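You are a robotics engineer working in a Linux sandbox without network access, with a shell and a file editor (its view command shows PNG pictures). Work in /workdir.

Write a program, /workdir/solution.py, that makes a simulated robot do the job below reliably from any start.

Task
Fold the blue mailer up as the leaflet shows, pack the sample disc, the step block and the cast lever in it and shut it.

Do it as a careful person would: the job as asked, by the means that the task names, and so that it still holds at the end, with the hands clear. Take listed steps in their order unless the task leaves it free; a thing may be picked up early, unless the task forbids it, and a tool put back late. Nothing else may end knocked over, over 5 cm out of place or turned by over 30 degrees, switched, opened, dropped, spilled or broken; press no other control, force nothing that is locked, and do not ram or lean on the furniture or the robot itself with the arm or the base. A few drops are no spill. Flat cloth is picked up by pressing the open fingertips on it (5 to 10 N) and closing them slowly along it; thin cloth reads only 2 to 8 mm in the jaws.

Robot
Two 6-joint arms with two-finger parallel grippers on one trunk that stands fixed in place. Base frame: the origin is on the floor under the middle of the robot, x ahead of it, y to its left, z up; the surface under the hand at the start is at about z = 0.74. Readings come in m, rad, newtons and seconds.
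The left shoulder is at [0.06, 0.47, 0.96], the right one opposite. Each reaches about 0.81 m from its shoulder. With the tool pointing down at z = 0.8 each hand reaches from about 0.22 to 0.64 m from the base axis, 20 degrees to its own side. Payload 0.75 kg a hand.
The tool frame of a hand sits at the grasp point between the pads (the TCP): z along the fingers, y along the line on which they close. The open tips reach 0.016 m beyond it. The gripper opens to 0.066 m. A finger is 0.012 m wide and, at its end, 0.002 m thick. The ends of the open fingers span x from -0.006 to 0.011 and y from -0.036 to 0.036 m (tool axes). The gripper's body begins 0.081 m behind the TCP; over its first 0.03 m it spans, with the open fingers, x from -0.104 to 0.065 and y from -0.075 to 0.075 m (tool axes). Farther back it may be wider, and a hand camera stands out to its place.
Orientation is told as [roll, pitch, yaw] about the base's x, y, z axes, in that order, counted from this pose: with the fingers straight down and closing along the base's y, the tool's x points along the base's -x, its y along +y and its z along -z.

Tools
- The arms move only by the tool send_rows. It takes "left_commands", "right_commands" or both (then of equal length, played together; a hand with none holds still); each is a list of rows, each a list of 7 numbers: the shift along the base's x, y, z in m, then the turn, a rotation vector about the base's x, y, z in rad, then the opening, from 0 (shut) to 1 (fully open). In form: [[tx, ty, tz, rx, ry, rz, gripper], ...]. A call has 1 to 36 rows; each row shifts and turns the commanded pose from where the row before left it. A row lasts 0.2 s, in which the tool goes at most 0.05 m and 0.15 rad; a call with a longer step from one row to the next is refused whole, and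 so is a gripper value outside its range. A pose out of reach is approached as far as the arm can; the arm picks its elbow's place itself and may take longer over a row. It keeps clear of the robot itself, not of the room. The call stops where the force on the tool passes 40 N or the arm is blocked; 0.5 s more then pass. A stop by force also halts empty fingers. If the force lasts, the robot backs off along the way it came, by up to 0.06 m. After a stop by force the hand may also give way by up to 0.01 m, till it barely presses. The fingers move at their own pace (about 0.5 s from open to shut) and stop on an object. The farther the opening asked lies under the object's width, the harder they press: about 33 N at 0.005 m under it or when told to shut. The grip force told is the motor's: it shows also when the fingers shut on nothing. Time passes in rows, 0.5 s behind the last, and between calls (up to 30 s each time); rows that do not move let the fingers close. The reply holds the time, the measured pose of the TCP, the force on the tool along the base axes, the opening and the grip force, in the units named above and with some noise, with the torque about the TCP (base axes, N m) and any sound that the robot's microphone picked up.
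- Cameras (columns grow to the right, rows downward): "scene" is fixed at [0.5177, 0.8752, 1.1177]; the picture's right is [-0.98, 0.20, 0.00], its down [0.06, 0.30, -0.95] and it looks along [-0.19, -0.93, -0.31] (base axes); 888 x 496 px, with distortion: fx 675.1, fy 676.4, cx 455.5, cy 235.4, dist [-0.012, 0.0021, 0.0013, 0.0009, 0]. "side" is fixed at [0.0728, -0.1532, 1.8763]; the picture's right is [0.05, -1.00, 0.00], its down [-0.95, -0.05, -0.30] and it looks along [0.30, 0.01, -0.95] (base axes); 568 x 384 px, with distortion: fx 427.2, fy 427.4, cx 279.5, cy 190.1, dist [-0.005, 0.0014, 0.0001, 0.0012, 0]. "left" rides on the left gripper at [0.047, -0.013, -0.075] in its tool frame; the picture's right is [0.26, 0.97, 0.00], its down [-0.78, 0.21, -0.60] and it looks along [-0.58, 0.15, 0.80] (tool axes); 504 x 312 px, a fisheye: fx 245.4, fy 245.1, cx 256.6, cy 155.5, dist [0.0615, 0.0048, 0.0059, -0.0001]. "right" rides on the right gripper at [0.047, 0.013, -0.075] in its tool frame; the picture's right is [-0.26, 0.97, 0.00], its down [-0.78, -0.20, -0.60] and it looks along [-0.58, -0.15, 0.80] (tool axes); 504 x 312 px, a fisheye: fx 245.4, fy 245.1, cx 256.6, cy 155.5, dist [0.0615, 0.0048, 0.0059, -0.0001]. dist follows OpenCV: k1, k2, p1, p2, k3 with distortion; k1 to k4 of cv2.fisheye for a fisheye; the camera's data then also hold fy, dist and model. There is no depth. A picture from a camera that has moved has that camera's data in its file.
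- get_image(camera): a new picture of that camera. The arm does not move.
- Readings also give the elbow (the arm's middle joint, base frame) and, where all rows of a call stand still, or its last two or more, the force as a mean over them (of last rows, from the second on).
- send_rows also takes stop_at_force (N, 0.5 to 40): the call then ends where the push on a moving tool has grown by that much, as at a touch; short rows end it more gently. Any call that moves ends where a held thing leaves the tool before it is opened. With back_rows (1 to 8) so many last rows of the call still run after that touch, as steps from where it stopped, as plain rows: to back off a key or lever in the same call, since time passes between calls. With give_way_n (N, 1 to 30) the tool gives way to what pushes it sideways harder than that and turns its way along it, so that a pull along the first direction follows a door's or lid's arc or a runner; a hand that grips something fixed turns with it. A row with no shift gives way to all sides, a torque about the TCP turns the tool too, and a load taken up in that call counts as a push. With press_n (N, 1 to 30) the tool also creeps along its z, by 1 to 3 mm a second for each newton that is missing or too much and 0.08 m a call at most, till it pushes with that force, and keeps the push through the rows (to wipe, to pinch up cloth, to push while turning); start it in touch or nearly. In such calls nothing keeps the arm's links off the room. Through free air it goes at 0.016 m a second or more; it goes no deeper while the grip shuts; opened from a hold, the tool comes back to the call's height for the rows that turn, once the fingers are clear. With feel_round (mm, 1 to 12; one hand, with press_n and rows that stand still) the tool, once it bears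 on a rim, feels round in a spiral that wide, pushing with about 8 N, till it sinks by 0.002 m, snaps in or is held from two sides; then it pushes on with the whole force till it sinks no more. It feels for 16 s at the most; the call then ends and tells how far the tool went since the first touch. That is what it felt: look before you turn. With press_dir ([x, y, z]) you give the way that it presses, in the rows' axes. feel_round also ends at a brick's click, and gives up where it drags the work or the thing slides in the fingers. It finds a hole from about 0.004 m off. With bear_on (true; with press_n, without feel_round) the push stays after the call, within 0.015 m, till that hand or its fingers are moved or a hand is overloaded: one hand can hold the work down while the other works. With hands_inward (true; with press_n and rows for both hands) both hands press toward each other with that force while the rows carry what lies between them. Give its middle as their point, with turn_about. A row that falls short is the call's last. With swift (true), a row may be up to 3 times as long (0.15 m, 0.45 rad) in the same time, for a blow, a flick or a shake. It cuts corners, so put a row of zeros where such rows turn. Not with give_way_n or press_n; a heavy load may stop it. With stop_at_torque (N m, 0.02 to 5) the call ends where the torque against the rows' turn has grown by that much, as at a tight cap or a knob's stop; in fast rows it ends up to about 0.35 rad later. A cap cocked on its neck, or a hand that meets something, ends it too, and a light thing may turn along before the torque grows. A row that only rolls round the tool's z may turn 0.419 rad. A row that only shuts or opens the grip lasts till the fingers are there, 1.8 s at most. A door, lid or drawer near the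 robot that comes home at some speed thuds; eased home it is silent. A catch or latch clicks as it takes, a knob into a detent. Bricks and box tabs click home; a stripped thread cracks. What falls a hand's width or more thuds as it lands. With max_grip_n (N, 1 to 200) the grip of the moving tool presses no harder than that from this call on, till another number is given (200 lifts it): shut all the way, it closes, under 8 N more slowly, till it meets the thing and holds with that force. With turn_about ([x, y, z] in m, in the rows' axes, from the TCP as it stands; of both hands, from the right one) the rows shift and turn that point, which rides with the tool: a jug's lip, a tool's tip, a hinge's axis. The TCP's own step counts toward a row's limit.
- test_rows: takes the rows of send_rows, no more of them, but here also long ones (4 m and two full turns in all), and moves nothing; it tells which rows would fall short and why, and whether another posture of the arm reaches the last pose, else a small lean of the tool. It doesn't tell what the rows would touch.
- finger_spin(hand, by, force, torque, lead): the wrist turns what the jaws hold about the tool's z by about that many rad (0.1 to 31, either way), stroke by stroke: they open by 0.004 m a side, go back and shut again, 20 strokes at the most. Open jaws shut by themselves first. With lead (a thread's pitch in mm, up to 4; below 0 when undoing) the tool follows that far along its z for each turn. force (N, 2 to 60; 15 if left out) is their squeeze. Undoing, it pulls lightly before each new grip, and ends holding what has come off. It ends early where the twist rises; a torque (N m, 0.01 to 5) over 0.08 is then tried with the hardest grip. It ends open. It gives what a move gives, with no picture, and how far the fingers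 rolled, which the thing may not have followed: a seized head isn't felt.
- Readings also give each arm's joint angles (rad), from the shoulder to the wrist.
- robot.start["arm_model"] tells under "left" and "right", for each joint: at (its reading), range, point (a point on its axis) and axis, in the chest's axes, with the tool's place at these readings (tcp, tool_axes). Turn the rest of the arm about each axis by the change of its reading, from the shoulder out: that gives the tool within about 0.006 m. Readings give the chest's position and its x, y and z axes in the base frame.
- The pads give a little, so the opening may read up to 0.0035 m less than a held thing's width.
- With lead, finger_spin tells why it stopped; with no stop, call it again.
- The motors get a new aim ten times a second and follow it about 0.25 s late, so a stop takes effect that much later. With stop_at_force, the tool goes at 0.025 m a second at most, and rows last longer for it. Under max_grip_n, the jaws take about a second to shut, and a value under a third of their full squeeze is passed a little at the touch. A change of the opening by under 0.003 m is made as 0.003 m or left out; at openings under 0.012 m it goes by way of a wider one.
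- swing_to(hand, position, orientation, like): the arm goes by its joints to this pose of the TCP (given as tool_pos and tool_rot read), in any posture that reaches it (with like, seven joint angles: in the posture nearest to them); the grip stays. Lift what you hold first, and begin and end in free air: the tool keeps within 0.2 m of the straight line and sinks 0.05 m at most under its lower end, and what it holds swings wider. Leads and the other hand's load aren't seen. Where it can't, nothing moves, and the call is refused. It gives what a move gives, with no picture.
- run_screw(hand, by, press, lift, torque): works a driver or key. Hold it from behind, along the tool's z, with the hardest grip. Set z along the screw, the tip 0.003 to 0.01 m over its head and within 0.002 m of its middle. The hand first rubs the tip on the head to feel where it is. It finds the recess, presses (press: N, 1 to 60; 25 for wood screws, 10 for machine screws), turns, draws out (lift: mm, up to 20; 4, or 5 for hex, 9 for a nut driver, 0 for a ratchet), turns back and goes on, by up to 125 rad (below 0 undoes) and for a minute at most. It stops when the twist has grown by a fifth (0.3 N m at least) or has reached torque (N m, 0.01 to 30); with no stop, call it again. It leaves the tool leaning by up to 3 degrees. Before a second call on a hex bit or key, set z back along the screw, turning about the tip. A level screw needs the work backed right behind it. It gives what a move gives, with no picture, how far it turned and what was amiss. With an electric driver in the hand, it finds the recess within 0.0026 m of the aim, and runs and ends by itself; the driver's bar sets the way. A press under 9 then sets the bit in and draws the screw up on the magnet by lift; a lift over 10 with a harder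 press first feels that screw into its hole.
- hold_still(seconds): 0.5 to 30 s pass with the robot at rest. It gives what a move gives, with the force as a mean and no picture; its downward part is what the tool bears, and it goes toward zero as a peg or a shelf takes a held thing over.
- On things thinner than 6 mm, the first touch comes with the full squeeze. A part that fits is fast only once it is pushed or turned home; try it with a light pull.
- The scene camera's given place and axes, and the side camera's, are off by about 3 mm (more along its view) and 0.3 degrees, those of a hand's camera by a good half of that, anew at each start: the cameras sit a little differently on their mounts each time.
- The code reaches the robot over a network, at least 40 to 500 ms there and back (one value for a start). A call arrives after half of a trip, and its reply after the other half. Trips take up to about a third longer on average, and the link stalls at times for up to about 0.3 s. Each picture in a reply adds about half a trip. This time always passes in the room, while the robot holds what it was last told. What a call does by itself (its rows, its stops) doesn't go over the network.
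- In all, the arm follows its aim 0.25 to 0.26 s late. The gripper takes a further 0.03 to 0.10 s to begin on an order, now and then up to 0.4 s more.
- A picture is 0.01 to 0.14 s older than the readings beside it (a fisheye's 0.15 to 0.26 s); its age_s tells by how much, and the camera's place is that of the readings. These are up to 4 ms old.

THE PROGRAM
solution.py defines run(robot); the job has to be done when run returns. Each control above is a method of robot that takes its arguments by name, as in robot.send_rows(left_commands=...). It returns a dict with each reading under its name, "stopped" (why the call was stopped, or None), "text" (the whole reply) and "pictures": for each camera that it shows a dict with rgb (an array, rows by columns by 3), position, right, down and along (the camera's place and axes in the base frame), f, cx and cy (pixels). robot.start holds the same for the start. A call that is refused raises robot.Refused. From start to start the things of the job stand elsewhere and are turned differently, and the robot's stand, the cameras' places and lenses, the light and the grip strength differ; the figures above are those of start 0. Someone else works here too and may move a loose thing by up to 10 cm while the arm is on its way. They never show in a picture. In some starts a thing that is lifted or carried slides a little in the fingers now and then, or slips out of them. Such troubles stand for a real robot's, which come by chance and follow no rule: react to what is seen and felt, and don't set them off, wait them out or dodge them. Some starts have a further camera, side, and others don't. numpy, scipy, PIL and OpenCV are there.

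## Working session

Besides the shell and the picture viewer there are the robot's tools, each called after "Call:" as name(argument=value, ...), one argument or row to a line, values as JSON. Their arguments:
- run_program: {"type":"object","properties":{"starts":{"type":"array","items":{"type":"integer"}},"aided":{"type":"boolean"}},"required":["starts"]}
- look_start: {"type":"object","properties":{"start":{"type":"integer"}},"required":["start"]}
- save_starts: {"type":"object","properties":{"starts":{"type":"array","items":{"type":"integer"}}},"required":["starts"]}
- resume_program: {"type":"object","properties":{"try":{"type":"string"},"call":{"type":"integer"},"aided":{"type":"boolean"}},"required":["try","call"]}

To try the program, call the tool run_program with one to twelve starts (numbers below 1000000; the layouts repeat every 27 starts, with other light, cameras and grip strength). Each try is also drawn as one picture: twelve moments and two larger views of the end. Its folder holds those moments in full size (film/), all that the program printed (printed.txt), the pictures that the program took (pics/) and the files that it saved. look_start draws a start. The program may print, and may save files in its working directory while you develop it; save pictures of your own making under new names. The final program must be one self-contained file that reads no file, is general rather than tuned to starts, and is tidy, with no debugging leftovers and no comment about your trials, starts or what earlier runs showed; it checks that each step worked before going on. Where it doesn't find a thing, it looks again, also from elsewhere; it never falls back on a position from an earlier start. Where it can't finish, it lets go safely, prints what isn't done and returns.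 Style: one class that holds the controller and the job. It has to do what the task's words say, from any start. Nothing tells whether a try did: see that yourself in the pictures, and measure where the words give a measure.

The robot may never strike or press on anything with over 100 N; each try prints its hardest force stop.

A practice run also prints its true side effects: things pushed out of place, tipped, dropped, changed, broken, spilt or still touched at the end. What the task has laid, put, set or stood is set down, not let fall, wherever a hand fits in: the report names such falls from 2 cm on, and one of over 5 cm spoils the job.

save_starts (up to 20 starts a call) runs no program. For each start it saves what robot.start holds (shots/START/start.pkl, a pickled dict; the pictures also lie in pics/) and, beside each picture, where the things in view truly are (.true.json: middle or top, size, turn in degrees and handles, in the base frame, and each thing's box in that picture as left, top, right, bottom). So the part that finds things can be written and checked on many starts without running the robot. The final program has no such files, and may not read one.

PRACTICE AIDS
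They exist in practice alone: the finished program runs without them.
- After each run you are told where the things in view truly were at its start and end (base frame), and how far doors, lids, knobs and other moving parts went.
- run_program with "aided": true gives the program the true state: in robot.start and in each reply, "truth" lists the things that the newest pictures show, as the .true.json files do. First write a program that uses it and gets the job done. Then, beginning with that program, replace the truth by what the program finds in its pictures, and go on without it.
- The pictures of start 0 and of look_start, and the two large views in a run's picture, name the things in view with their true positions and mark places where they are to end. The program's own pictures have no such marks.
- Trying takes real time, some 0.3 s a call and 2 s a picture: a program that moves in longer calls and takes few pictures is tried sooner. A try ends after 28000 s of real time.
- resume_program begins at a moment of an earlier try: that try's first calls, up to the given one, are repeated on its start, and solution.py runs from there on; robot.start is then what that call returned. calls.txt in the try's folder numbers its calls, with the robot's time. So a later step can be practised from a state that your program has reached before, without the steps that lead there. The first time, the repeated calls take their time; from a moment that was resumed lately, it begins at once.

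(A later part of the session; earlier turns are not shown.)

View /workdir/runs/124_start4022/film.png

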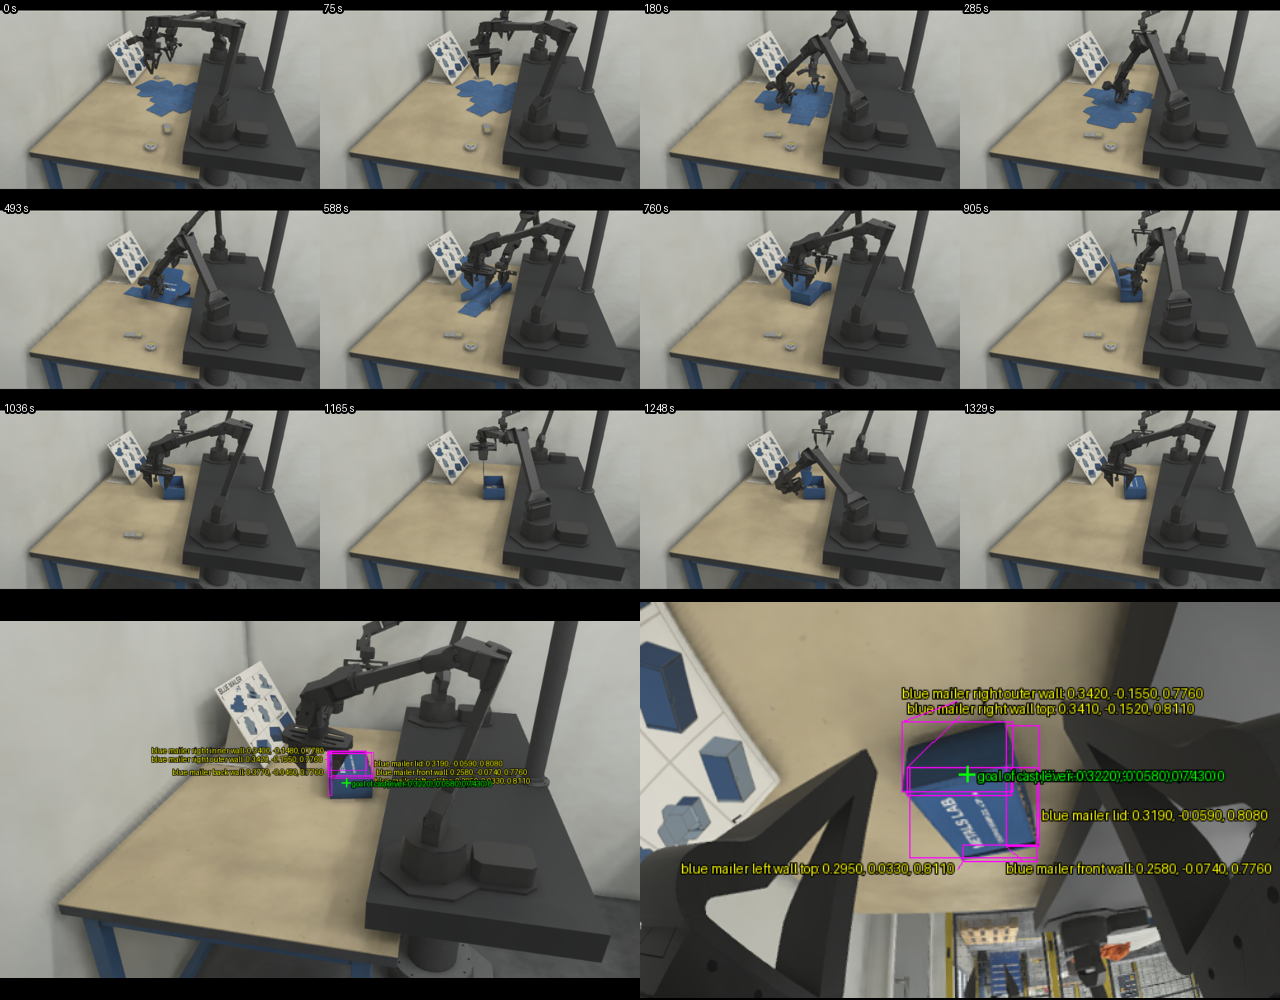

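```bash
cd /workdir && sed -n 420,960p solution.py
```

```text
                possible = all(-100 < box[key] < (100 if "outer" in key else 175) for key in way if key in PANELS)
                value = score(box) if possible else -np.inf
                if value > top:
                    best, top = box, value
    return best


def table_map(cam, z, step):
    """A grid over the table at height z, and its pixels."""
    x, y = np.meshgrid(np.arange(60, 780, step), np.arange(-600, 600, step), indexing="ij")
    points = np.stack([x, y, np.full_like(x, z)], -1).astype(float)
    pixels = project(cam, points)
    pixels[(points - cam.p) @ cam.R[:, 2] < 10] = -9
    return points, pixels


def search_blank(cams, step=5):
    """Place and heading of the flat blank, by sliding its shape over a top view of all that is blue."""
    votes = 0
    for cam in cams:
        points, pixels = table_map(cam, TABLE + 2 * HALF, step)
        votes = votes + sample(np.where(cam.blue > 0.5, 1, cam.dark - 1).astype(np.float32), pixels, 0)
    size = 330 // step
    votes = cv2.copyMakeBorder(votes, *[size] * 4, cv2.BORDER_CONSTANT, value=0)
    best = (-np.inf,)
    for yaw in range(-180, 180, 3):
        shape = np.zeros((2 * size + 1,) * 2, np.float32)
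        for panel in PANELS.values():
            corners = (panel.corners @ turn(UP * yaw)[:2, :2].T)[:, ::-1] / step + size
            cv2.fillConvexPoly(shape, np.round(corners * 16).astype(np.int32), 1.0, shift=4)
        _, score, _, (j, i) = cv2.minMaxLoc(cv2.matchTemplate(votes, shape, cv2.TM_CCORR))
        best = max(best, (score, *points[i, j, :2], yaw))
    return {**dict.fromkeys(NAMES[1:], 0.0), **dict(zip(("x", "y", "yaw"), map(float, best[1:])))}


# --------------------------------------------------------------------------------- parts

OUTLINES = {"disc": [(25 * cos(a), 25 * sin(a)) for a in range(0, 360, 15)],
            "block": [(-41, -15), (41, -15), (41, 15), (-41, 15)],
            "lever": [(-36, -11), (-31, -17.5), (31, -13), (36, -8), (36, 8), (31, 13), (-31, 17.5), (-36, 11)]}


def part_votes(cam, pixels):
    """At the pixels: 1 for a grey part or its yellow label, -1 for table or card, 0 for the dark robot."""
    seen, lit = sample(cam.warmth, pixels, 9), cam.light > 0.45 * np.percentile(cam.light, 90)
    bright = seen[sample(lit.astype(np.float32), pixels, 0) > 0.9]
    table = max(np.arange(0.045, 0.16, 0.004),
                key=lambda level: (abs(bright - level) < 0.012).sum() + 0.2 * (abs(seen - level + 0.29) < 0.02).sum())
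    warmth, square = cam.warmth - table, np.ones((3, 3))
    grey = (-0.16 < warmth) & (warmth < -0.045)
    dark = cv2.dilate((grey & ~lit).astype(np.uint8), square)
    label = cv2.dilate((warmth > 0.08).astype(np.uint8), square, iterations=2)
    return sample(np.where(dark, 0, np.where(grey | label, 1, -1)).astype(np.float32), pixels, 0)


def search_parts(cams, names, wanted, step=2):
    """Fit the parts to a top view of the table where wanted(points) holds: name -> (score, x, y, heading)."""
    total, weight, size = 0, 1e-6, 56 // step
    for cam in cams:
        points, pixels = table_map(cam, TABLE + 9, step)
        votes = part_votes(cam, pixels)
        trust = ((cam.p[2] - TABLE) * 100 / ((points - cam.p) ** 2).sum(-1)) ** 2
        total, weight = total + votes * trust, weight + abs(votes) * trust
    view = cv2.copyMakeBorder((total / weight).astype(np.float32), *[size] * 4, cv2.BORDER_CONSTANT, value=0)
    scores, axes, allowed = {}, {}, wanted(points)
    for name in names:
        headings, maps = np.arange(0, {"disc": 1, "block": 180, "lever": 360}[name], 5), []
        for axis in headings:
            corners = (np.array(OUTLINES[name]) @ turn(UP * axis)[:2, :2].T)[:, ::-1] / step + size
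            inside = np.zeros((2 * size + 1,) * 2, np.float32)
            cv2.fillConvexPoly(inside, np.round(corners * 16).astype(np.int32), 1, shift=4)
            ring = inside - cv2.dilate(inside, cv2.getStructuringElement(cv2.MORPH_ELLIPSE, (24 // step + 1,) * 2))
            a, b = (cv2.matchTemplate(view, shape / abs(shape).sum(), cv2.TM_CCORR) for shape in (inside, ring))
            maps.append(np.maximum(a, 0) * np.maximum(b, 0) * allowed)
        scores[name], axes[name] = np.sqrt(np.max(maps, 0)), headings[np.argmax(maps, 0)]

    def assign(order):
        found, free = {}, np.ones(points.shape[:2])
        for name in order:
            at = np.unravel_index((scores[name] * free).argmax(), free.shape)
            found[name] = (float(scores[name][at]), *points[at][:2], float(axes[name][at]))
            free *= np.linalg.norm(points - points[at], axis=-1) > 28
        return found

    return max(map(assign, permutations(names)), key=lambda found: sum(place[0] ** 2 for place in found.values()))


class Trouble(Exception):
    """A step did not go as planned."""


class Job:
    """The controller and the job."""

    def __init__(self, robot):
        self.robot = robot
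        self.reading = {k: v for k, v in robot.start.items() if k != "pictures"}
        self.offsets = {hand: np.zeros(6) for hand in HANDS}
        self.mounts, self.gains = {name: np.zeros(6) for name in CAMERAS}, {}
        self.sent, self.goal, self.lead = {}, {}, {hand: np.zeros(6) for hand in HANDS}
        for hand in HANDS:
            self.restart(hand, self.reading[hand + "_width"] * 1000)
        self.box, self.views, self.bent, self.locked = None, [], set(), []
        self.parts, self.packed = {}, []
        self.heard, self.laden, self.grip = "", None, None

    # ---------------------------------------------------------------------------- readings

    def call(self, name, **arguments):
        reply = getattr(self.robot, name)(**arguments)
        self.reading.update({k: v for k, v in reply.items() if k != "pictures"})
        self.heard += "".join(line for line in reply["text"].splitlines() if line.startswith("heard"))
        return reply

    def read(self, hand):
        R = Rotation.from_euler("xyz", self.reading[hand + "_tool_rot"]).as_matrix() @ TOOL_DOWN
        return np.array(self.reading[hand + "_tool_pos"]) * 1000 + R @ TIP, R

    def width(self, hand):
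        return self.reading[hand + "_width"] * 1000

    def force(self, hand):
        return np.array(self.reading[hand + "_contact_force"])

    def pose(self, hand):
        return pose_of(hand, *true_frame(hand, *self.read(hand), self.offsets[hand]), self.width(hand))

    def restart(self, hand, opening):
        """Take the measured pose for the commanded one."""
        self.sent[hand] = self.read(hand)
        self.goal[hand] = hand_pose(*self.pose(hand)[:6], opening)
        self.lead[hand] = np.zeros(6)

    def room(self, hand, x, y, z, toward=0.0, tilt=0.0, spin=0.0, opening=0.0, force=(0, 0, 0)):
        """A hand pose given in the box frame; the fingers lean by tilt and point to the heading toward."""
        yaw = self.box["yaw"]
        place = turn(UP * yaw) @ [x, y, z] + [self.box["x"], self.box["y"], TABLE]
        return unwound(hand, hand_pose(*place, tilt * cos(toward + yaw), tilt * sin(toward + yaw), spin + yaw,
                                       opening, turn(UP * yaw) @ force))

    def local(self, point):
        return turn(UP * -self.box["yaw"]) @ (np.asarray(point)[:3] - [self.box["x"], self.box["y"], TABLE])

    # ------------------------------------------------------------------------------ motion

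    def move(self, paths, speed=200.0, rest=0, **options):
        """Take each hand in paths through its poses."""
        tracks = {hand: [self.goal[hand]] for hand in paths}
        for k in range(max(map(len, paths.values()))):
            steps = {hand: poses[min(k, len(poses) - 1)] - tracks[hand][-1] for hand, poses in paths.items()}
            n = max(rows_for(step, speed) for step in steps.values())
            for hand, step in steps.items():
                tracks[hand] += [tracks[hand][-1] + step * (i + 1) / n for i in range(n)]
        tracks = {hand: track[1:] + track[-1:] * rest for hand, track in tracks.items()}
        while any(tracks.values()):
            commands = {hand + "_commands": [self.row(hand, pose) for pose in tracks[hand][:36]] for hand in tracks}
            reply = self.call("send_rows", **commands, **options)
            stop, done = reply["stopped"], 36
            if stop and "left the tool" in stop and not self.laden:
                # Card that shifts between the jaws ends a call, too: go on from that row.
                done, count = int(re.search(r"row (\d+)", reply["text"])[1]), max(map(len, tracks.values()))
                tracks = {hand: tracks.get(hand, [self.goal[hand]] * count) for hand in HANDS}
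                tracks = {hand: track + track[-1:] * (done >= count) for hand, track in tracks.items()}
                self.sent = {hand: self.read(hand) for hand in HANDS}
            elif stop:
                for hand in HANDS:
                    self.restart(hand, self.goal[hand][6])
                raise Trouble(stop)
            for hand in tracks:
                if f"{hand} hand out of reach" in reply["text"]:
                    self.sent[hand] = self.read(hand)
            tracks = {hand: track[done:] for hand, track in tracks.items()}

    def aim(self, hand, pose):
        return read_frame(hand, pose[:3], attitude(pose), self.offsets[hand])

    def command(self, hand, pose):
        """What to command next for pose: each soft joint is led by its dead band and by its load."""
        (p0, R0), (p1, R1) = self.aim(hand, self.goal[hand]), self.aim(hand, pose)
        J = np.array([[*np.radians(np.cross(axis, p1 - point)), *axis] for axis, point in joint_axes(hand, p1, R1)]).T
        travel = np.linalg.lstsq(J, np.r_[p1 - p0, turn_of(R1 @ R0.T)], rcond=None)[0]
        self.lead[hand] = np.clip(self.lead[hand] + 4 * travel, -DEAD_BAND, DEAD_BAND)
        return true_frame(hand, p1, R1, self.lead[hand] + np.degrees(pose[7:] @ J[:3]) / STIFFNESS)

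    def rebase(self, hand, force):
        """Go on from where the hand has got to, taking it to push there with this force."""
        self.goal[hand] = changed(self.pose(hand), 0, self.goal[hand][6], force)
        self.sent[hand] = self.command(hand, self.goal[hand])

    def row(self, hand, pose):
        (p0, R0), (p1, R1) = self.sent[hand], self.command(hand, pose)
        shift, swing = p1 - R1 @ TIP - p0 + R0 @ TIP, turn_of(R1 @ R0.T)
        shift *= min(1.0, 49.5 / (np.linalg.norm(shift) + 1e-9))
        swing *= min(1.0, 8.5 / (np.linalg.norm(swing) + 1e-9))
        R1 = turn(swing) @ R0
        self.sent[hand], self.goal[hand] = (p0 - R0 @ TIP + shift + R1 @ TIP, R1), np.array(pose, float)
        return [*map(float, shift / 1000), *map(float, np.radians(swing)), float(np.clip(pose[6] / JAWS, 0, 1))]

    def go(self, hand, *poses, **options):
        return self.move({hand: poses}, **options)

    def by(self, hand, shift, opening=None, force=(0, 0, 0)):
        """The hand's commanded pose, shifted."""
        return changed(self.goal[hand], shift, opening, force)

    def settle(self, *hands, within=2.0, tries=3):
        """Correct the commands until the soft joints have brought the free hands where they were told."""
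        for remaining in range(tries, -1, -1):
            paths = {}
            for hand in hands:
                (p, R), (p0, R0) = self.read(hand), self.aim(hand, self.goal[hand])
                if not remaining and np.linalg.norm(p - p0) > 20:
                    raise Trouble(f"the {hand} hand does not get to its place")
                if remaining and max(np.linalg.norm(p - p0), np.linalg.norm(turn_of(R @ R0.T))) > within:
                    paths[hand] = [self.goal[hand]]
                    self.goal[hand] = self.pose(hand)
                    self.sent[hand] = (self.sent[hand][0] + 0.7 * (p - p0),
                                       turn(0.7 * turn_of(R @ R0.T)) @ self.sent[hand][1])
            if not paths:
                return
            self.move(paths)

    def land(self, *hands, limit=24.0, step=3.0):
        """Lower the hands until they bear on something, and take that place for their goal."""
        free = list(hands)
        for _ in range(int(limit / step)):
            before = {hand: self.pose(hand)[2] for hand in free}
            self.move({hand: [self.by(hand, UP * -step)] for hand in free})
            sinking = {hand: before[hand] - self.pose(hand)[2] > 0.35 * step for hand in free}
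            free = [hand for hand in free if self.force(hand)[2] < (16 if sinking[hand] else 4)]
            if not free:
                break
        for hand in hands:
            self.rebase(hand, UP * -np.clip(self.force(hand)[2], 4, 12))
        return not free

    # ------------------------------------------------------------------------------ vision

    def picture(self, name):
        """A new picture, with the camera's place as read."""
        data = self.call("get_image", camera=name)["pictures"][name]
        if name not in self.gains:
            self.gains[name] = white_balance(data)
        cam = make_camera(data, self.gains[name])
        cam.name = name
        if name in HANDS:
            cam.hand = self.read(name)
        return cam

    def placed(self, cam):
        """The camera where the calibration puts it, and how it answers to changes of the calibration."""
        cam = SimpleNamespace(**vars(cam), lever=np.zeros((6, 12 + 6 * len(self.mounts))))
        column, mount = 12 + 6 * list(self.mounts).index(cam.name), self.mounts[cam.name]
        axes = np.eye(3)
        if cam.name in HANDS:
            (p0, R0), (p1, axes) = cam.hand, true_frame(cam.name, *cam.hand, self.offsets[cam.name])
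            cam.p, cam.R = p1 + axes @ R0.T @ (cam.p - p0), axes @ R0.T @ cam.R
            for i, (axis, point) in enumerate(joint_axes(cam.name, p1, axes)):
                cam.lever[:, 6 * HANDS.index(cam.name) + i] = [*np.radians(np.cross(axis, cam.p - point)), *axis]
        cam.lever[:, column:column + 6] = np.kron(np.eye(2), axes)
        cam.pivot = cam.p
        cam.slack = np.repeat([1.0, 0.25] if cam.name in HANDS else [0.3, 0.03], 3)
        return shifted(cam, cam.lever[:, column:column + 6] @ mount)

    def calibrate(self, pictures, reaches):
        """Fit the blank's place, the joints' errors and the cameras' mounts to pictures of the flat blank."""
        spread = np.concatenate([[1.0, 1.0, 1.2, 2.5, 2.0, 2.0] * 2] +
                                [np.repeat([2.0, 0.25] if name in HANDS else [4.0, 0.35], 3) for name in self.mounts])
        cams = [self.placed(cam) for cam in pictures]
        fit = fit_mailer(self.box, {"x": 20, "y": 20, "yaw": 3}, cams, spread, reaches)
        self.box = fit.box
        for i, name in enumerate(self.mounts):
            self.mounts[name] = self.mounts[name] + fit.shared[12 + 6 * i:18 + 6 * i]
        for i, hand in enumerate(HANDS):
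            aim = self.aim(hand, self.goal[hand])
            self.offsets[hand] = self.offsets[hand] + fit.shared[6 * i:6 * i + 6]
            self.goal[hand][:6] = pose_of(hand, *true_frame(hand, *aim, self.offsets[hand]), 0)[:6]
        return fit

    def look(self, expected=(), astray=6.0, doubt=12.0):
        """Measure the mailer's place and its creases; expected gives the angles that are thought to have changed."""
        fixed = [f"{hand} {part}" for hand in self.locked for part in LOCKED_SIDE]
        fixed += ["front", "back"] * bool(self.locked)
        expected = {name: angle for name, angle in dict(expected).items() if name not in fixed}
        self.box.update(expected)
        self.bent.update(expected)
        cams = [self.placed(self.picture(name)) for name in CAMERAS]
        self.views = [cam for cam in cams if np.linalg.norm(self.local(cam.p) - UP * 30) > 220]
        fits = []
        for spread in (astray, 25.0, 12.0):
            guess = max(fits, key=lambda fit: fit.good).box if len(fits) > 1 else self.box
            loose = {"x": spread, "y": spread, "yaw": spread / 2.5, **dict.fromkeys(expected, doubt)}
            free = {**{name: 3.0 if name in self.bent and name not in fixed else 0.3 for name in NAMES[1:]}, **loose}
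            rough = scan_mailer(guess, free if fits else loose, self.views)
            fits.append(fit_mailer(rough, free, self.views, reaches=(12, 8, 5, 3)))
            if fits[-1].share > 0.7:
                break
        fit = max(fits, key=lambda fit: fit.good)
        if fit.share < 0.45:
            raise Trouble("the mailer does not look as expected")
        self.box = fit_mailer(fit.box, {key: spread / 4 for key, spread in free.items()}, cams, reaches=(4, 3)).box

    def look_about(self, creases):
        """Measure a mailer that may have gone anywhere, from other places if need be."""
        for x, y, z in ((0, 0, 0), (90, -90, 40), (-20, 90, -20)):
            self.move({hand: [changed(self.home(hand), (x, y * s, z))] for hand, s in SIDE.items()}, rest=1)
            with suppress(Trouble):
                self.look({crease: self.box[crease] for crease in creases}, 20, 25)
                return self.go_home(*HANDS)
        raise Trouble("the mailer was not found")

    def look_at_blank(self):
        """Find the flat blank, wherever it lies."""
        cams = [self.placed(self.picture(name)) for name in CAMERAS]
        fit = fit_mailer(search_blank(cams), {"x": 10, "y": 10, "yaw": 3}, cams, reaches=(12, 8, 5, 3))
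        if fit.share < 0.6:
            raise Trouble("the flat blank was not found")
        self.box = fit.box

    # --------------------------------------------------------------------------- setting up

    @staticmethod
    def home(hand):
        """Out of the way, with the hand's camera on the middle of the table."""
        return hand_pose(330, 340 * SIDE[hand], 950, 0, -18 * SIDE[hand], -100 * SIDE[hand], JAWS)

    def go_home(self, *hands):
        self.move({hand: [self.home(hand)] for hand in hands})
        for hand in hands:
            self.restart(hand, JAWS)
            self.go(hand, self.home(hand))

    def let_go(self):
        """Set down what is carried, open the jaws a little, back the hands out and take them home."""
        hand, self.laden = self.laden, None
        if hand and self.width(hand) > 15:
            self.land(hand, limit=120, step=5)
        for hand in HANDS:
            self.restart(hand, min(JAWS, self.width(hand) + 12))
        self.move({hand: [self.goal[hand]] for hand in HANDS}, rest=2, max_grip_n=200)
        self.move({hand: [self.by(hand, attitude(self.goal[hand])[:, 2] * -40)] for hand in HANDS}, speed=100)
        self.release(*HANDS)

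    def survey(self):
        """Find the blank, and calibrate the arms and cameras on it."""
        for errors in (*self.offsets.values(), *self.mounts.values()):
            errors[:] = 0
        for hand in HANDS:
            self.restart(hand, JAWS)
        self.go_home(*HANDS)
        pictures = [self.picture(name) for name in CAMERAS]
        self.box = search_blank(pictures)
        self.calibrate(pictures[-1:], (12, 8, 5, 3))
        middle = self.room("left", 60, 0, 0)
        x, y = np.clip(middle[0], 330, 390), np.clip(middle[1], -60, 60)
        for hand, s in SIDE.items():
            for dx, dy, z, tilt, spin in ((20, 110, 110, 0, -150), (0, 190, 70, 35, -140), (0, 90, 110, 0, -90),
                                          (0, 170, 70, 30, -90), (-30, 80, 100, 0, 0), (0, 190, 70, 50, 0)):
                self.go(hand, hand_pose(x + dx, y + s * dy, TABLE + z, 0, -s * tilt, s * spin, JAWS), rest=1)
                pictures.append(self.picture(hand))
            self.go_home(hand)
        self.calibrate(pictures, (30, 24, 16, 12, 8, 5))
        fit = self.calibrate(pictures, (8, 5, 3, 3))
        if fit.share < 0.75:
            raise Trouble("the pictures of the blank do not agree")

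    def drag(self, x, y, yaw):
        """Slide the flat blank to a new place under the fingertips of both hands."""
        start = np.array([self.box[key] for key in PLACE])
        step = np.array([x, y, yaw]) - start

        def place(hand, share):
            bearing = 70 * SIDE[hand] + (share - 0.5) * step[2]
            return start[:2] + share * step[:2] + 120 * np.array([cos(bearing), sin(bearing)])

        def at(hand, share, height, press=0.0):
            friction = 0.55 * press * unit(place(hand, share + 0.01) - place(hand, share)) * (share > 0)
            s = SIDE[hand]
            return hand_pose(*place(hand, share), TABLE + height, -6, -18 * s, -15 * s, 0, (*friction, -press))

        self.move({hand: [at(hand, 0, 70), at(hand, 0, 12)] for hand in HANDS})
        self.settle(*HANDS)
        self.move({hand: [at(hand, 0, 1), at(hand, 0, 1, 8)] for hand in HANDS}, speed=60)
        self.move({hand: [at(hand, share, 1, 8) for share in (0, 0, 0, *np.linspace(0, 1.04, 9))] for hand in HANDS},
                  speed=60, press_n=8, press_dir=[0, 0, -1])
        self.release(*HANDS)
        self.look_at_blank()

    def place_blank(self):
        """Turn the blank's lid to the left, where both hands reach its front and back walls."""
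        x, y, yaw = STATIONS["walls"]
        self.look_at_blank()
        for _ in range(9):
            self.box["yaw"] = wrap(self.box["yaw"], yaw - 60)
            rest = yaw - self.box["yaw"]
            if abs(rest) < 5 and np.hypot(x - self.box["x"], y - self.box["y"]) < 14:
                return
            most = 62 if self.box["x"] > 305 and abs(self.box["y"] - 50) < 120 else 28
            if abs(rest) > 36:
                self.drag(330, 80, self.box["yaw"] + np.clip(rest - 24 * np.sign(rest), -most, most))
            else:
                self.drag(x, y, yaw)
        raise Trouble("the blank could not be slid into place")
    # --------------------------------------------------------------------------- folding

    @staticmethod
    def until(done, complaint, action, *arguments):
        """Repeat an action until it has worked."""
        for _ in range(3):
            if done():
                return
            action(*arguments)
        if not done():
            raise Trouble(complaint)

    def spot(self, panel, u, v, angles=(), depth=0.0):
        """Box frame place of the blank's point (u, v), and its panel's axes, with some creases at other angles."""
        Rs, ts = panel_frames({**self.box, **dict(angles), "x": 0, "y": 0, "yaw": 0})
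        R, t = Rs[NAMES.index(panel)], ts[NAMES.index(panel)]
        return R @ [u, v, depth] + t - UP * TABLE, R

    @staticmethod
    def lower_finger(pose):
        """The pose shifted so that the lower of the open fingertips is where their middle was."""
        across = attitude(pose)[:, 1]
        return changed(pose, across * np.sign(across[2]) * (pose[6] / 2 + 1), force=pose[7:])

    def hold(self, hand, x, y, toward, tilt, spin, above=100.0):
        """Press the base on the table with the shut fingertips."""
        pose = self.room(hand, x, y, 12, toward, tilt, spin)
        self.go(hand, changed(pose, UP * above), pose)
        self.settle(hand)
        self.land(hand)
        self.bear_down(hand, 14)

    def bear_down(self, hand, force):
        """Bring the felt force of a hand that has landed to this value."""
        for _ in range(2):
            self.rebase(hand, UP * -self.force(hand)[2])
            self.go(hand, self.by(hand, 0, force=UP * -force), rest=2)

    def lean(self, hand, toward, tilt, spin, force):
        """Lean the hand that holds the base about its fingertips."""
        self.go(hand, self.room(hand, *self.local(self.goal[hand]), toward, tilt, spin, 0, UP * -force))
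        self.land(hand)
        self.bear_down(hand, force)

    def release(self, *hands):
        """Lift the hands straight out of the mailer and take them home."""
        self.move({hand: [self.by(hand, UP * rise) for rise in (8, max(20, TABLE + 130 - self.goal[hand][2]))]
                   for hand in hands})
        self.go_home(*hands)

    def on_grip(self, hand, angle=90.0, up=0.0, opening=0.0, press=0.0, roll=0.0):
        """The jaws astride the wall that self.grip names; roll lifts the mailer's left side."""
        wall, along, lean, spin = self.grip
        if wall == "front":
            point = self.spot("front", -108, along, {"front": angle})[0]
        else:
            point = np.array([along, 95.0 * SIDE[wall], 40.0])
        lean = np.add(lean, [90 - angle, roll])
        return self.room(hand, *turn([roll, 0, 0]) @ point + UP * up, heading(lean), np.linalg.norm(lean), spin,
                         opening, UP * -press)

    def take(self, hand, *grip):
        """Grip a wall from above and set it square."""
        self.grip = grip
        angle = min(self.box["front"], 87.0) if grip[0] == "front" else 90.0
        self.go(hand, self.on_grip(hand, angle, 100, 45), self.on_grip(hand, angle, 42, 45))
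        self.settle(hand)
        self.go(hand, self.on_grip(hand, angle, 0, 45))
        self.settle(hand)
        self.go(hand, self.on_grip(hand, angle), rest=2)
        if not 0.8 < self.width(hand) < 14:
            raise Trouble(f"the {grip[0]} wall is not between the jaws")
        self.go(hand, self.on_grip(hand))
        self.box["front"] = 90.0

    def leave(self, hand):
        self.go(hand, self.on_grip(hand), *[self.on_grip(hand, opening=40)] * 3, self.on_grip(hand, 90, 100, 40))

    def carry(self, hand, *places):
        """Slide the mailer by the gripped wall through places (x, y, yaw)."""
        angle = 76.0 if self.grip[0] == "front" else 90.0
        poses = [self.on_grip(hand, angle, 2)]
        for place in places:
            start = np.array([self.box[key] for key in PLACE])
            for share in np.linspace(0, 1, 2 + int(abs(place[2] - start[2]) / 12))[1:]:
                self.box.update(zip(PLACE, start + share * (place - start)))
                poses.append(self.on_grip(hand, angle, 2))
        self.go(hand, *poses, self.on_grip(hand), speed=100)
        self.settle(hand)

    def off(self, station):
        """How far the mailer's rim is from where it would be at a station."""
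        x, y, yaw = np.subtract(STATIONS[station], [self.box[key] for key in PLACE])
        return np.hypot(x, y) + 2 * abs(yaw)

    def bring(self, station, within):
        """Take the mailer to a station by a wall, unless it is near enough."""
        if self.off(station) < within:
            return
        hand = self.locked[-1] if self.locked else "right"
        self.take(hand, *(hand, -14, (10, 0), 0) if self.locked else ("front", 20, (0, 0), 90))
        detour = [(370, 100, self.box["yaw"]), (370, 100, 20)] * (self.box["yaw"] - STATIONS[station][2] > 60)
        self.carry(hand, *detour, STATIONS[station])
        self.leave(hand)
        self.go_home(hand)
        self.look({} if self.locked else {"front": 85}, 10)

    def on_wall(self, hand, wall, radius, v, angle, tilt=45.0, force=0.0, thrust=0.0):
        """The shut fingertips on the outside of the front or back wall."""
        e = 1 if wall == "back" else -1
        point, R = self.spot(wall, e * (61.5 + radius), v, {wall: angle}, -2.5)
        return self.room(hand, *np.maximum(point, [-np.inf, -np.inf, 4]), 90 + 90 * e, tilt, -90, 0,
                         R @ [-e * thrust, 0, force])

    def set_wall(self, hand, wall, v, angle):
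        """Lay a wall nearly flat on the base and keep it there, so that it springs back to square."""
        def at(angle, tilt, force):
            return self.on_wall(hand, wall, 62 if wall == "back" else 57, v, angle, tilt, force, 0.35 * force)

        self.go(hand, *[at(a, 45, 3) for a in np.linspace(self.box[wall], 124, 5)], speed=70)
        self.go(hand, at(135, 38, 5), at(148, 35, 8), speed=12)  # here the ears meet the side panels
        if wall == "back":
            holder = OTHER[hand]
            out = -attitude(self.goal[holder])[:, 2]
            self.go(holder, self.by(holder, out * 8), self.by(holder, out * 90),
                    self.room(holder, -190, 0, 100, 0, 33, 180), speed=100)
        self.go(hand, at(angle, 35, 11), speed=25)
        self.call("hold_still", seconds=18)
        self.go(hand, *[at(a, 45, 0) for a in (145, 130, 110, 90, 70, 50)], speed=90)

    def spatula(self, hand, point, toward, spin, force=(0, 0, 0)):
        """The open jaws leaning far over, with the lower fingertip at point."""
        return self.lower_finger(self.room(hand, *point[:2], max(point[2], 5), toward, 58, spin, JAWS, force))

    def raise_front_wall(self):
        """Pry the front wall off the table, get under it and fold it over, while the left hand presses the base."""
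        def at(radius, angle):
            return self.on_wall("right", "front", radius, 30, angle)
```

```bash
cd /workdir && sed -n 960,1290p solution.py
```

```text
            return self.on_wall("right", "front", radius, 30, angle)

        if self.box["front"] > 78:
            return
        if self.box["front"] < 11:
            self.place_blank()
        self.hold("left", 20, 30, 180, 33, -90)
        self.look({"front": self.box["front"]})
        for press in (18, 20, 16):
            if self.box["front"] < 11:
                self.bear_down("left", press)
                self.pry_front_wall()
        if self.box["front"] < 11:
            raise Trouble("the front wall could not be lifted")
        self.go("right", changed(at(105, 5), UP * 60), changed(at(100, 5), UP * 3))
        self.settle("right")
        self.go("right", at(90, 0), at(56, self.box["front"] - 12), speed=100)
        self.set_wall("right", "front", 30, 153)
        self.go("left", self.by("left", 0, force=UP * -10))
        self.release(*HANDS)
        self.look({"front": 95, "left front ear": -38, "right front ear": -38})
        if self.box["front"] < 78:
            raise Trouble("the front wall does not stand")

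    def pry_front_wall(self):
        """Crease the front wall up by the grip of one fingertip on its edge, while the left hand presses the base."""
        crease, inward = self.spot("front", -61.5, 25)[0], turn(UP * self.box["yaw"])[:, 0]

        def at(share, beyond=0.0, thrust=0.0):
            point = self.spot("front", -130.7 - beyond, 25, {"front": 54 * share})[0]
            along = unit(crease - point)
            lift = (thrust > 0) * min(1.0, 0.3 + 3 * share) * 300 / np.linalg.norm(crease - point)
            force = thrust * along + lift * np.cross(along, PANELS["front"].axis)
            return self.lower_finger(self.room("right", *point, 0, 35 - 8 * share, -90, JAWS, force))

        self.go("right", changed(at(0, 6), UP * 70), changed(at(0, 6), UP * 5))
        self.settle("right")
        self.land("right")
        way = unit(np.cross(UP, self.goal["right"][:3] - shoulder_of("right")))
        way *= np.sign(way @ inward)
        self.go("right", self.by("right", 0, force=UP * -7),
                self.by("right", way * 8 / (way @ inward), force=7 * (way - UP)), speed=25)
        self.rebase("right", -self.force("right"))
        slip = self.goal["right"][:3] - at(0)[:3]
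        arc = [at(share, -1, 10) for share in np.linspace(0, 1, 12) ** 1.3]
        arc = [changed(pose, slip, force=pose[7:]) for pose in arc]
        self.go("right", self.by("right", 0, force=10 * inward - 5 * UP), *arc, speed=100)
        self.go("right", changed(at(0.9, 25), slip), changed(at(0.3, 35), slip))
        self.release("right")
        self.look({"front": 12})

    def break_back_wall(self):
        """Tip the mailer by its front wall, get under a wing and swing the lid up, to crease the back wall."""
        def under_wing(angle, out=0.0, force=0.0):
            point, R = self.spot("right wing", 214 + 0.95 * out, -113 - 0.33 * out, {"back": angle, "lid": 0}, -3)
            return self.spatula("left", point, 161, -109, R @ UP * force)

        self.release(*HANDS)
        self.take("right", "front", 40, (0, 0), 90)
        self.go("left", changed(under_wing(0, 50), UP * 60), changed(under_wing(0, 45), UP * 6))
        self.settle("left")
        self.go("right", self.on_grip("right", 88, 42, roll=-8), speed=80)
        self.settle("right")
        self.go("left", under_wing(0))
        self.settle("left")
        self.go("right", self.on_grip("right", 90, 2), speed=60)
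        self.settle("right")
        self.leave("right")
        self.hold("right", -15, 0, 0, 10, 180, 60)
        self.look({"front": 85, "back": 2})
        self.go("left", *[under_wing(a, 0, 1.5) for a in range(6, 97, 10)], speed=120)
        self.go("left", *[under_wing(a) for a in (80, 60, 40, 20)], under_wing(10, 70))
        self.release("left")
        self.look({"front": 90, "back": 32})

    def raise_back_wall(self):
        """Push the lid up from below and fold the back wall over, while the right hand presses the base."""
        def at(radius, angle, force=0.0):
            return self.on_wall("left", "back", radius, 0, angle, 48, force)

        if self.box["back"] > 85:
            return
        self.bring("walls", 35)
        if self.box["back"] > 10:
            self.hold("right", -15, 0, 0, 10, 180)
            self.look({"front": 90, "back": 40}, 10, 20)
        self.until(lambda: self.box["back"] > 18, "the back wall could not be lifted", self.break_back_wall)
        self.lean("right", 0, 33, 180, 17)
        self.box["front"] = 72.0
        self.look({"left front ear": -30, "right front ear": -30})
        start = self.box["back"] + 0.7 * self.box["lid"] - 12
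        self.go("left", at(300, start + 10), at(290, start), at(236, start))
        self.go("left", *[at(236, a, 0.5) for a in np.linspace(start, 88, 7)], at(140, 90), at(60, 92, 2), speed=120)
        self.settle("left", within=4, tries=2)
        self.box["back"] = 92.0
        self.set_wall("left", "back", 0, 164)
        self.go("left", self.room("left", 200, 0, 60, 180, 45, -90))
        self.go_home(*HANDS)
        self.box["front"] = 78.0
        self.look({"back": 96, "lid": -16, "left back ear": -40, "right back ear": -40,
                   "left front ear": -28, "right front ear": -28}, 12)
        if self.box["back"] < 85:
            raise Trouble("the back wall does not stand")

    def fold_ear(self, hand, end):
        """Swing an ear well past square, so that it springs back to about square."""
        s, ear = SIDE[hand], f"{hand} {end} ear"

        def at(angle, force=0.0, shift=(0, 0, 0)):
            if end == "back":
                u, v, tilt = (np.interp(angle, (12, 70), ends) for ends in ((66.5, 85), (145, 136), (49, 55)))
                point, R = self.spot(ear, u, v * s, {ear: angle, "back": 90}, np.interp(angle, (-35, -5), (-10, -5)))
                toward = np.interp(angle, (-35, -5, 12, 45, 150), (-98, -122, -122, -92, -64))
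                lean = (toward * s, tilt, (toward - 90) * s)
            else:
                point, R = self.spot(ear, -102, 136 * s, {ear: angle}, np.interp(angle, (0, 70), (-12, -5)))
                lean = (np.interp(angle, (40, 150), (-90, -115)) * s, np.interp(angle, (0, 100), (12, 24)), 90 * s)
            return self.room(hand, *point + shift, *lean, 0, R @ UP * force)

        start = min(self.box[ear], 0) - 8
        behind = np.array([18.0, 0.0, 3.0] if end == "back" else [-16.0, 4.0 * s, 0.0])
        away = behind + ((8, 45 * s, 15) if end == "back" else (10, 15 * s, 45))
        self.go(hand, changed(at(start, 0, away + [0, 35 * s, 0]), UP * 70), at(start, 0, away), at(start, 0, behind))
        self.settle(hand)
        self.go(hand, *[at(a, 2) for a in np.linspace(start + 10, 152 if end == "back" else 148, 12)], speed=100)
        self.call("hold_still", seconds=8)
        self.go(hand, *[at(angle) for angle in (120, 90, 65)], at(65, 0, (0, 50 * s, 30)), at(65, 0, (0, 90 * s, 90)))
        self.go_home(hand)
        self.look({ear: 95})
        angle = ear_angle(self.box, ear, self.views)
        self.box[ear] = angle or scan_mailer({**self.box, ear: 0.0}, {ear: 10.0}, self.views)[ear]

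    def square_back_wall(self, hand):
        """Nudge the back wall upright by the lid's wing, so that its ear lies level."""
        s = SIDE[hand]

        def at(back, lid, aside=0.0):
            point = self.spot(f"{hand} wing", 200, (122 + aside) * s, {"back": back, "lid": lid}, -6)[0]
            return self.room(hand, *point, -95 * s, 50, -90 * s)

        back, lid = self.box["back"] - 10, self.box["lid"]
        self.go(hand, at(back, lid, 100), at(back, lid))
        self.go(hand, at(94, lid + 4), speed=70, rest=2)
        self.go(hand, at(back + 8, lid), at(back + 8, lid, 100))
        self.go_home(hand)
        self.look({"back": 91})

    def break_side(self, hand):
        """Get under the side panels and swing them up once, which breaks the outer wall's crease."""
        s, holder, outer = SIDE[hand], OTHER[hand], f"{hand} outer"

        def under(angle, out=0.0, force=0.0):
            angles = {outer: angle, f"{hand} top": 0, f"{hand} inner": 0}
            point, R = self.spot(f"{hand} inner", -8, (222 + out) * s, angles, -3)
            return self.spatula(hand, point, -90 * s, 180, R @ UP * force)

        self.go(hand, changed(under(0, 55), UP * 70), changed(under(0, 45), UP * 6))
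        self.settle(hand)
        self.go(holder, self.on_grip(holder, 90, 20, roll=4.5 * s), speed=60)
        self.settle(holder)
        self.go(hand, under(0))
        self.settle(hand)
        self.go(holder, self.on_grip(holder), self.on_grip(holder, press=7), speed=60)
        self.go(hand, *[under(a, 0, 1.5) for a in np.linspace(8, 86, 8)], speed=120, rest=3)
        self.go(hand, *[under(a) for a in (70, 50, 30)], under(25, 50))
        self.release(hand)
        self.look({outer: 40})

    def roll_side(self, hand):
        """Raise the outer wall, then fold the inner wall over the ears between the jaws until it clicks in."""
        s = SIDE[hand]

        def at(outer, roll, radius):
            angles = {f"{hand} outer": outer, f"{hand} top": min(roll, 90), f"{hand} inner": max(roll - 90, 0)}
            point, R = self.spot(f"{hand} inner", -14, (174.1 + radius) * s, angles, -2.0)
            across = 100.5 - s * point[1]
            tilt = np.interp(roll, (55, 90, 150), (55, 40, -5))
            opening = min(JAWS, across / cos(tilt)) if roll > 55 else JAWS if outer > 60 else max(point[2] - 25, 0)
            middle = point + min(opening, JAWS) / 2 * np.array([0, s * cos(tilt), -sin(tilt)])
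            lean = np.array([10.0, -s * tilt])
            return self.room(hand, *middle, heading(lean), np.linalg.norm(lean), -5 * s * tilt / 55, min(opening, JAWS),
                             R @ UP * 2 * (roll < 60))

        creases = [f"{hand} {part}" for part in ("outer", "top", "inner")]
        start = np.clip(self.box[creases[0]] - 16, 12, 40)
        curled = sum(self.box[crease] for crease in creases) > 75
        if curled:
            self.go(hand, *[changed(at(90, 55, 42), turn(UP * self.box["yaw"]) @ [0, out * s, 0]) for out in (140, 70)])
            self.settle(hand)
        else:
            self.go(hand, changed(at(start, 0, 130), UP * 30), at(start, 0, 110), at(start, 0, 50))
            self.settle(hand)
            self.go(hand, *[at(a, 0, r) for a, r in zip(np.linspace(start, 90, 6), np.linspace(50, 42, 6))], speed=100)
        self.box.update(zip(creases, (52.0, 38.0, 70.0)))  # where the wall springs back to unless its tabs take
        rolls = range(55 if curled else 10, 161, 15)
        self.go(hand, *[at(90, roll, np.interp(roll, (90, 160), (42, 66))) for roll in rolls], speed=60)
        self.heard = ""
        self.go(hand, at(90, 180, 61), changed(at(90, 180, 61), 0, 0), speed=20, rest=4)
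        self.lock_side(hand)

    def lock_side(self, hand):
        """Stroke the rolled wall downward in a light grip, until its tabs click into the base."""
        for squeeze in (16, 11, 22, 16):
            if self.heard.count("click") >= 2:
                break
            self.rebase(hand, (0, 0, 0))
            self.go(hand, self.by(hand, 0, 14), rest=1)
            self.go(hand, self.by(hand, UP * (TABLE + 26 - self.goal[hand][2])), speed=60)
            self.go(hand, self.by(hand, 0, 0), rest=6, max_grip_n=squeeze)
            self.rebase(hand, (0, 0, 0))
            self.go(hand, self.by(hand, 0, force=UP * -20), self.by(hand, UP * -6, force=UP * -24), speed=15, rest=5)
            self.go(hand, changed(self.pose(hand), UP * 3, 0), rest=1)
        self.go(hand, self.by(hand, 0, 30), rest=2, max_grip_n=200)
        if self.heard.count("click") < 2:
            raise Trouble(f"the {hand} side's tabs did not click in")
        self.box.update({f"{hand} {part}": angle for part, angle in LOCKED_SIDE.items()}, front=90.0, back=90.0)
        self.locked.append(hand)
        self.go(hand, self.by(hand, UP * 85), self.room(hand, -14, 170 * SIDE[hand], 115, 0, 10, 0, 30))

    def fold_side(self, hand):
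        """Fold one side's ears in and roll its wall over them, while the other hand holds the box."""
        if hand in self.locked:
            return
        holder = OTHER[hand]
        self.bring(hand, 100)
        self.take(holder, *(holder, -14, (10, 0), 0) if self.locked else ("front", -63, (0, 22), 90))
        self.carry(holder, STATIONS[hand])
        self.go(holder, self.on_grip(holder, press=7))
        self.look()
        for end in ("front", "back"):
            ear = f"{hand} {end} ear"
            self.until(lambda: self.box[ear] > 65, f"the {ear} is not in", self.fold_ear, hand, end)
        self.until(lambda: self.box["back"] > 86, "the back wall leans out", self.square_back_wall, hand)
        self.until(lambda: self.box[f"{hand} outer"] > 22, f"the {hand} side is not raised", self.break_side, hand)
        self.roll_side(hand)
        self.go_home(hand)
        self.leave(holder)
        self.go_home(holder)
        self.look()

    # ---------------------------------------------------------------------------- packing

    def over_base(self, points, margin):
        places = (points[..., :2] - [self.box["x"], self.box["y"]]) @ turn(UP * self.box["yaw"])[:2, :2]
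        return (np.abs(places) < PANELS["base"].corners.max(0) + margin).all(-1)

    def find_parts(self):
        """Look over the table for the parts that are not packed, from more and more places until all are seen."""
        names, cams = [name for name in SLOTS if name not in self.packed], []

        def on_table(points):
            boxed = self.over_base(points, 10) & bool(self.locked)
            return ~boxed & (points[..., 0] > 170) & (np.abs(points[..., 1]) < 570)

        for views in (((0, -10), (0, -50)), ((-20, 10), (-15, -90)), ((10, 25), (10, -30))):
            for lean, spin in views:
                poses = {hand: [hand_pose(300, 330 * s, 1000, lean, 0, spin * s, JAWS)] for hand, s in SIDE.items()}
                self.move(poses, rest=1)
                cams += [self.placed(self.picture(hand)) for hand in HANDS]
            found = search_parts(cams + [self.placed(self.picture("scene"))], names, on_table)
            missing = [name for name in names if found[name][0] < 0.6]
            if not missing:
                self.parts.update({name: found[name][1:] for name in names})
                return
        raise Trouble(f"the {missing[0]} is not to be seen on the table")

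    def spy(self, hand, name):
        """Measure a part's place from close by; where it is gone, search the table and tell so."""
        others = [place[:2] for other, place in self.parts.items() if other != name]

        def near(points):
            distances = [np.linalg.norm(points[..., :2] - place, axis=-1) for place in [self.parts[name][:2]] + others]
            return (distances[0] < 110) & np.all(np.greater(distances[1:], 25), 0)

        score, *place = search_parts([self.placed(self.picture(hand))], [name], near)[name]
        if score > 0.65:
            self.parts[name] = tuple(place)
        else:
            self.find_parts()
        return score > 0.65

    @staticmethod
    def over_part(hand, place, height, opening, aslant=0.0):
        """The jaws across a part at place (x, y, heading of its length)."""
        x, y, axis = place
        lean = turn(UP * axis)[:2, :2] @ [-8.0, aslant]
        return unwound(hand, hand_pose(x, y, TABLE + height, *lean, axis, opening))

    @staticmethod
    def grasp_place(hand, name, x, y, axis):
        """The place with the heading that keeps the gripper's bulky side over the middle of the table."""
        arm = heading((x, y) - shoulder_of(hand)[:2])
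        return x, y, min(axis + np.arange(0, 360, 15 if name == "disc" else 180),
                         key=lambda a: abs(x + 106 * cos(a) - 400) + 20 * max(0, abs(wrap(a - arm)) - 155))

    def draw_out(self, hand, name):
        """Slide a part that lies too far off or too near the robot to be gripped, under the fingertips."""
        x, y, _ = self.parts[name]
        shoulder, cramped = shoulder_of(hand)[:2], x < NEAREST
        arm = heading((x, y) - shoulder)
        toward, tilt, spin = (180, 25, 0) if cramped else (arm, 38, arm)
        ahead = np.array([cos(toward), sin(toward)])

        def at(x, y, height, opening=0.0, force=0.0):
            return hand_pose(x, y, TABLE + height, *tilt * ahead, spin, opening, UP * -force)

        self.go(hand, at(*(x, y) - 90 * sin(tilt) * ahead, 90, JAWS), rest=1)
        if not self.spy(hand, name):
            return
        x, y, _ = self.parts[name]
        self.go(hand, at(x + 25 * cramped, y, 50), at(x, y, 25))
        self.settle(hand)
        self.land(hand)
        way = unit([460 - x, 370 * SIDE[hand] - y])
        goal = (x, y) + way * (NEAREST + 50 - x if cramped else np.linalg.norm((x, y) - shoulder) - 530)
        height = self.goal[hand][2] - TABLE
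        self.go(hand, *[at(x, y, height, 0, 7)] * 3, at(*goal, height, 0, 7), speed=50, press_n=7, press_dir=[0, 0, -1])
        self.go(hand, at(*goal, 60), at(*goal, 90, JAWS))
        self.restart(hand, JAWS)
        self.parts[name] = (*goal, self.parts[name][2])

    def pick(self, name):
        """Grip a part and lift it off the table; gives the hand that holds it."""
        for _ in range(8):
            seen = self.parts[name]
            hand = "left" if seen[1] > -40 else "right"
            place = self.grasp_place(hand, name, *seen)
            view = changed(self.over_part(hand, place, 90, JAWS), turn(UP * place[2]) @ [-15, 0, 0])
            if arm_span(hand, view) > 595 or seen[0] < NEAREST:
                self.draw_out(hand, name)
                continue
```

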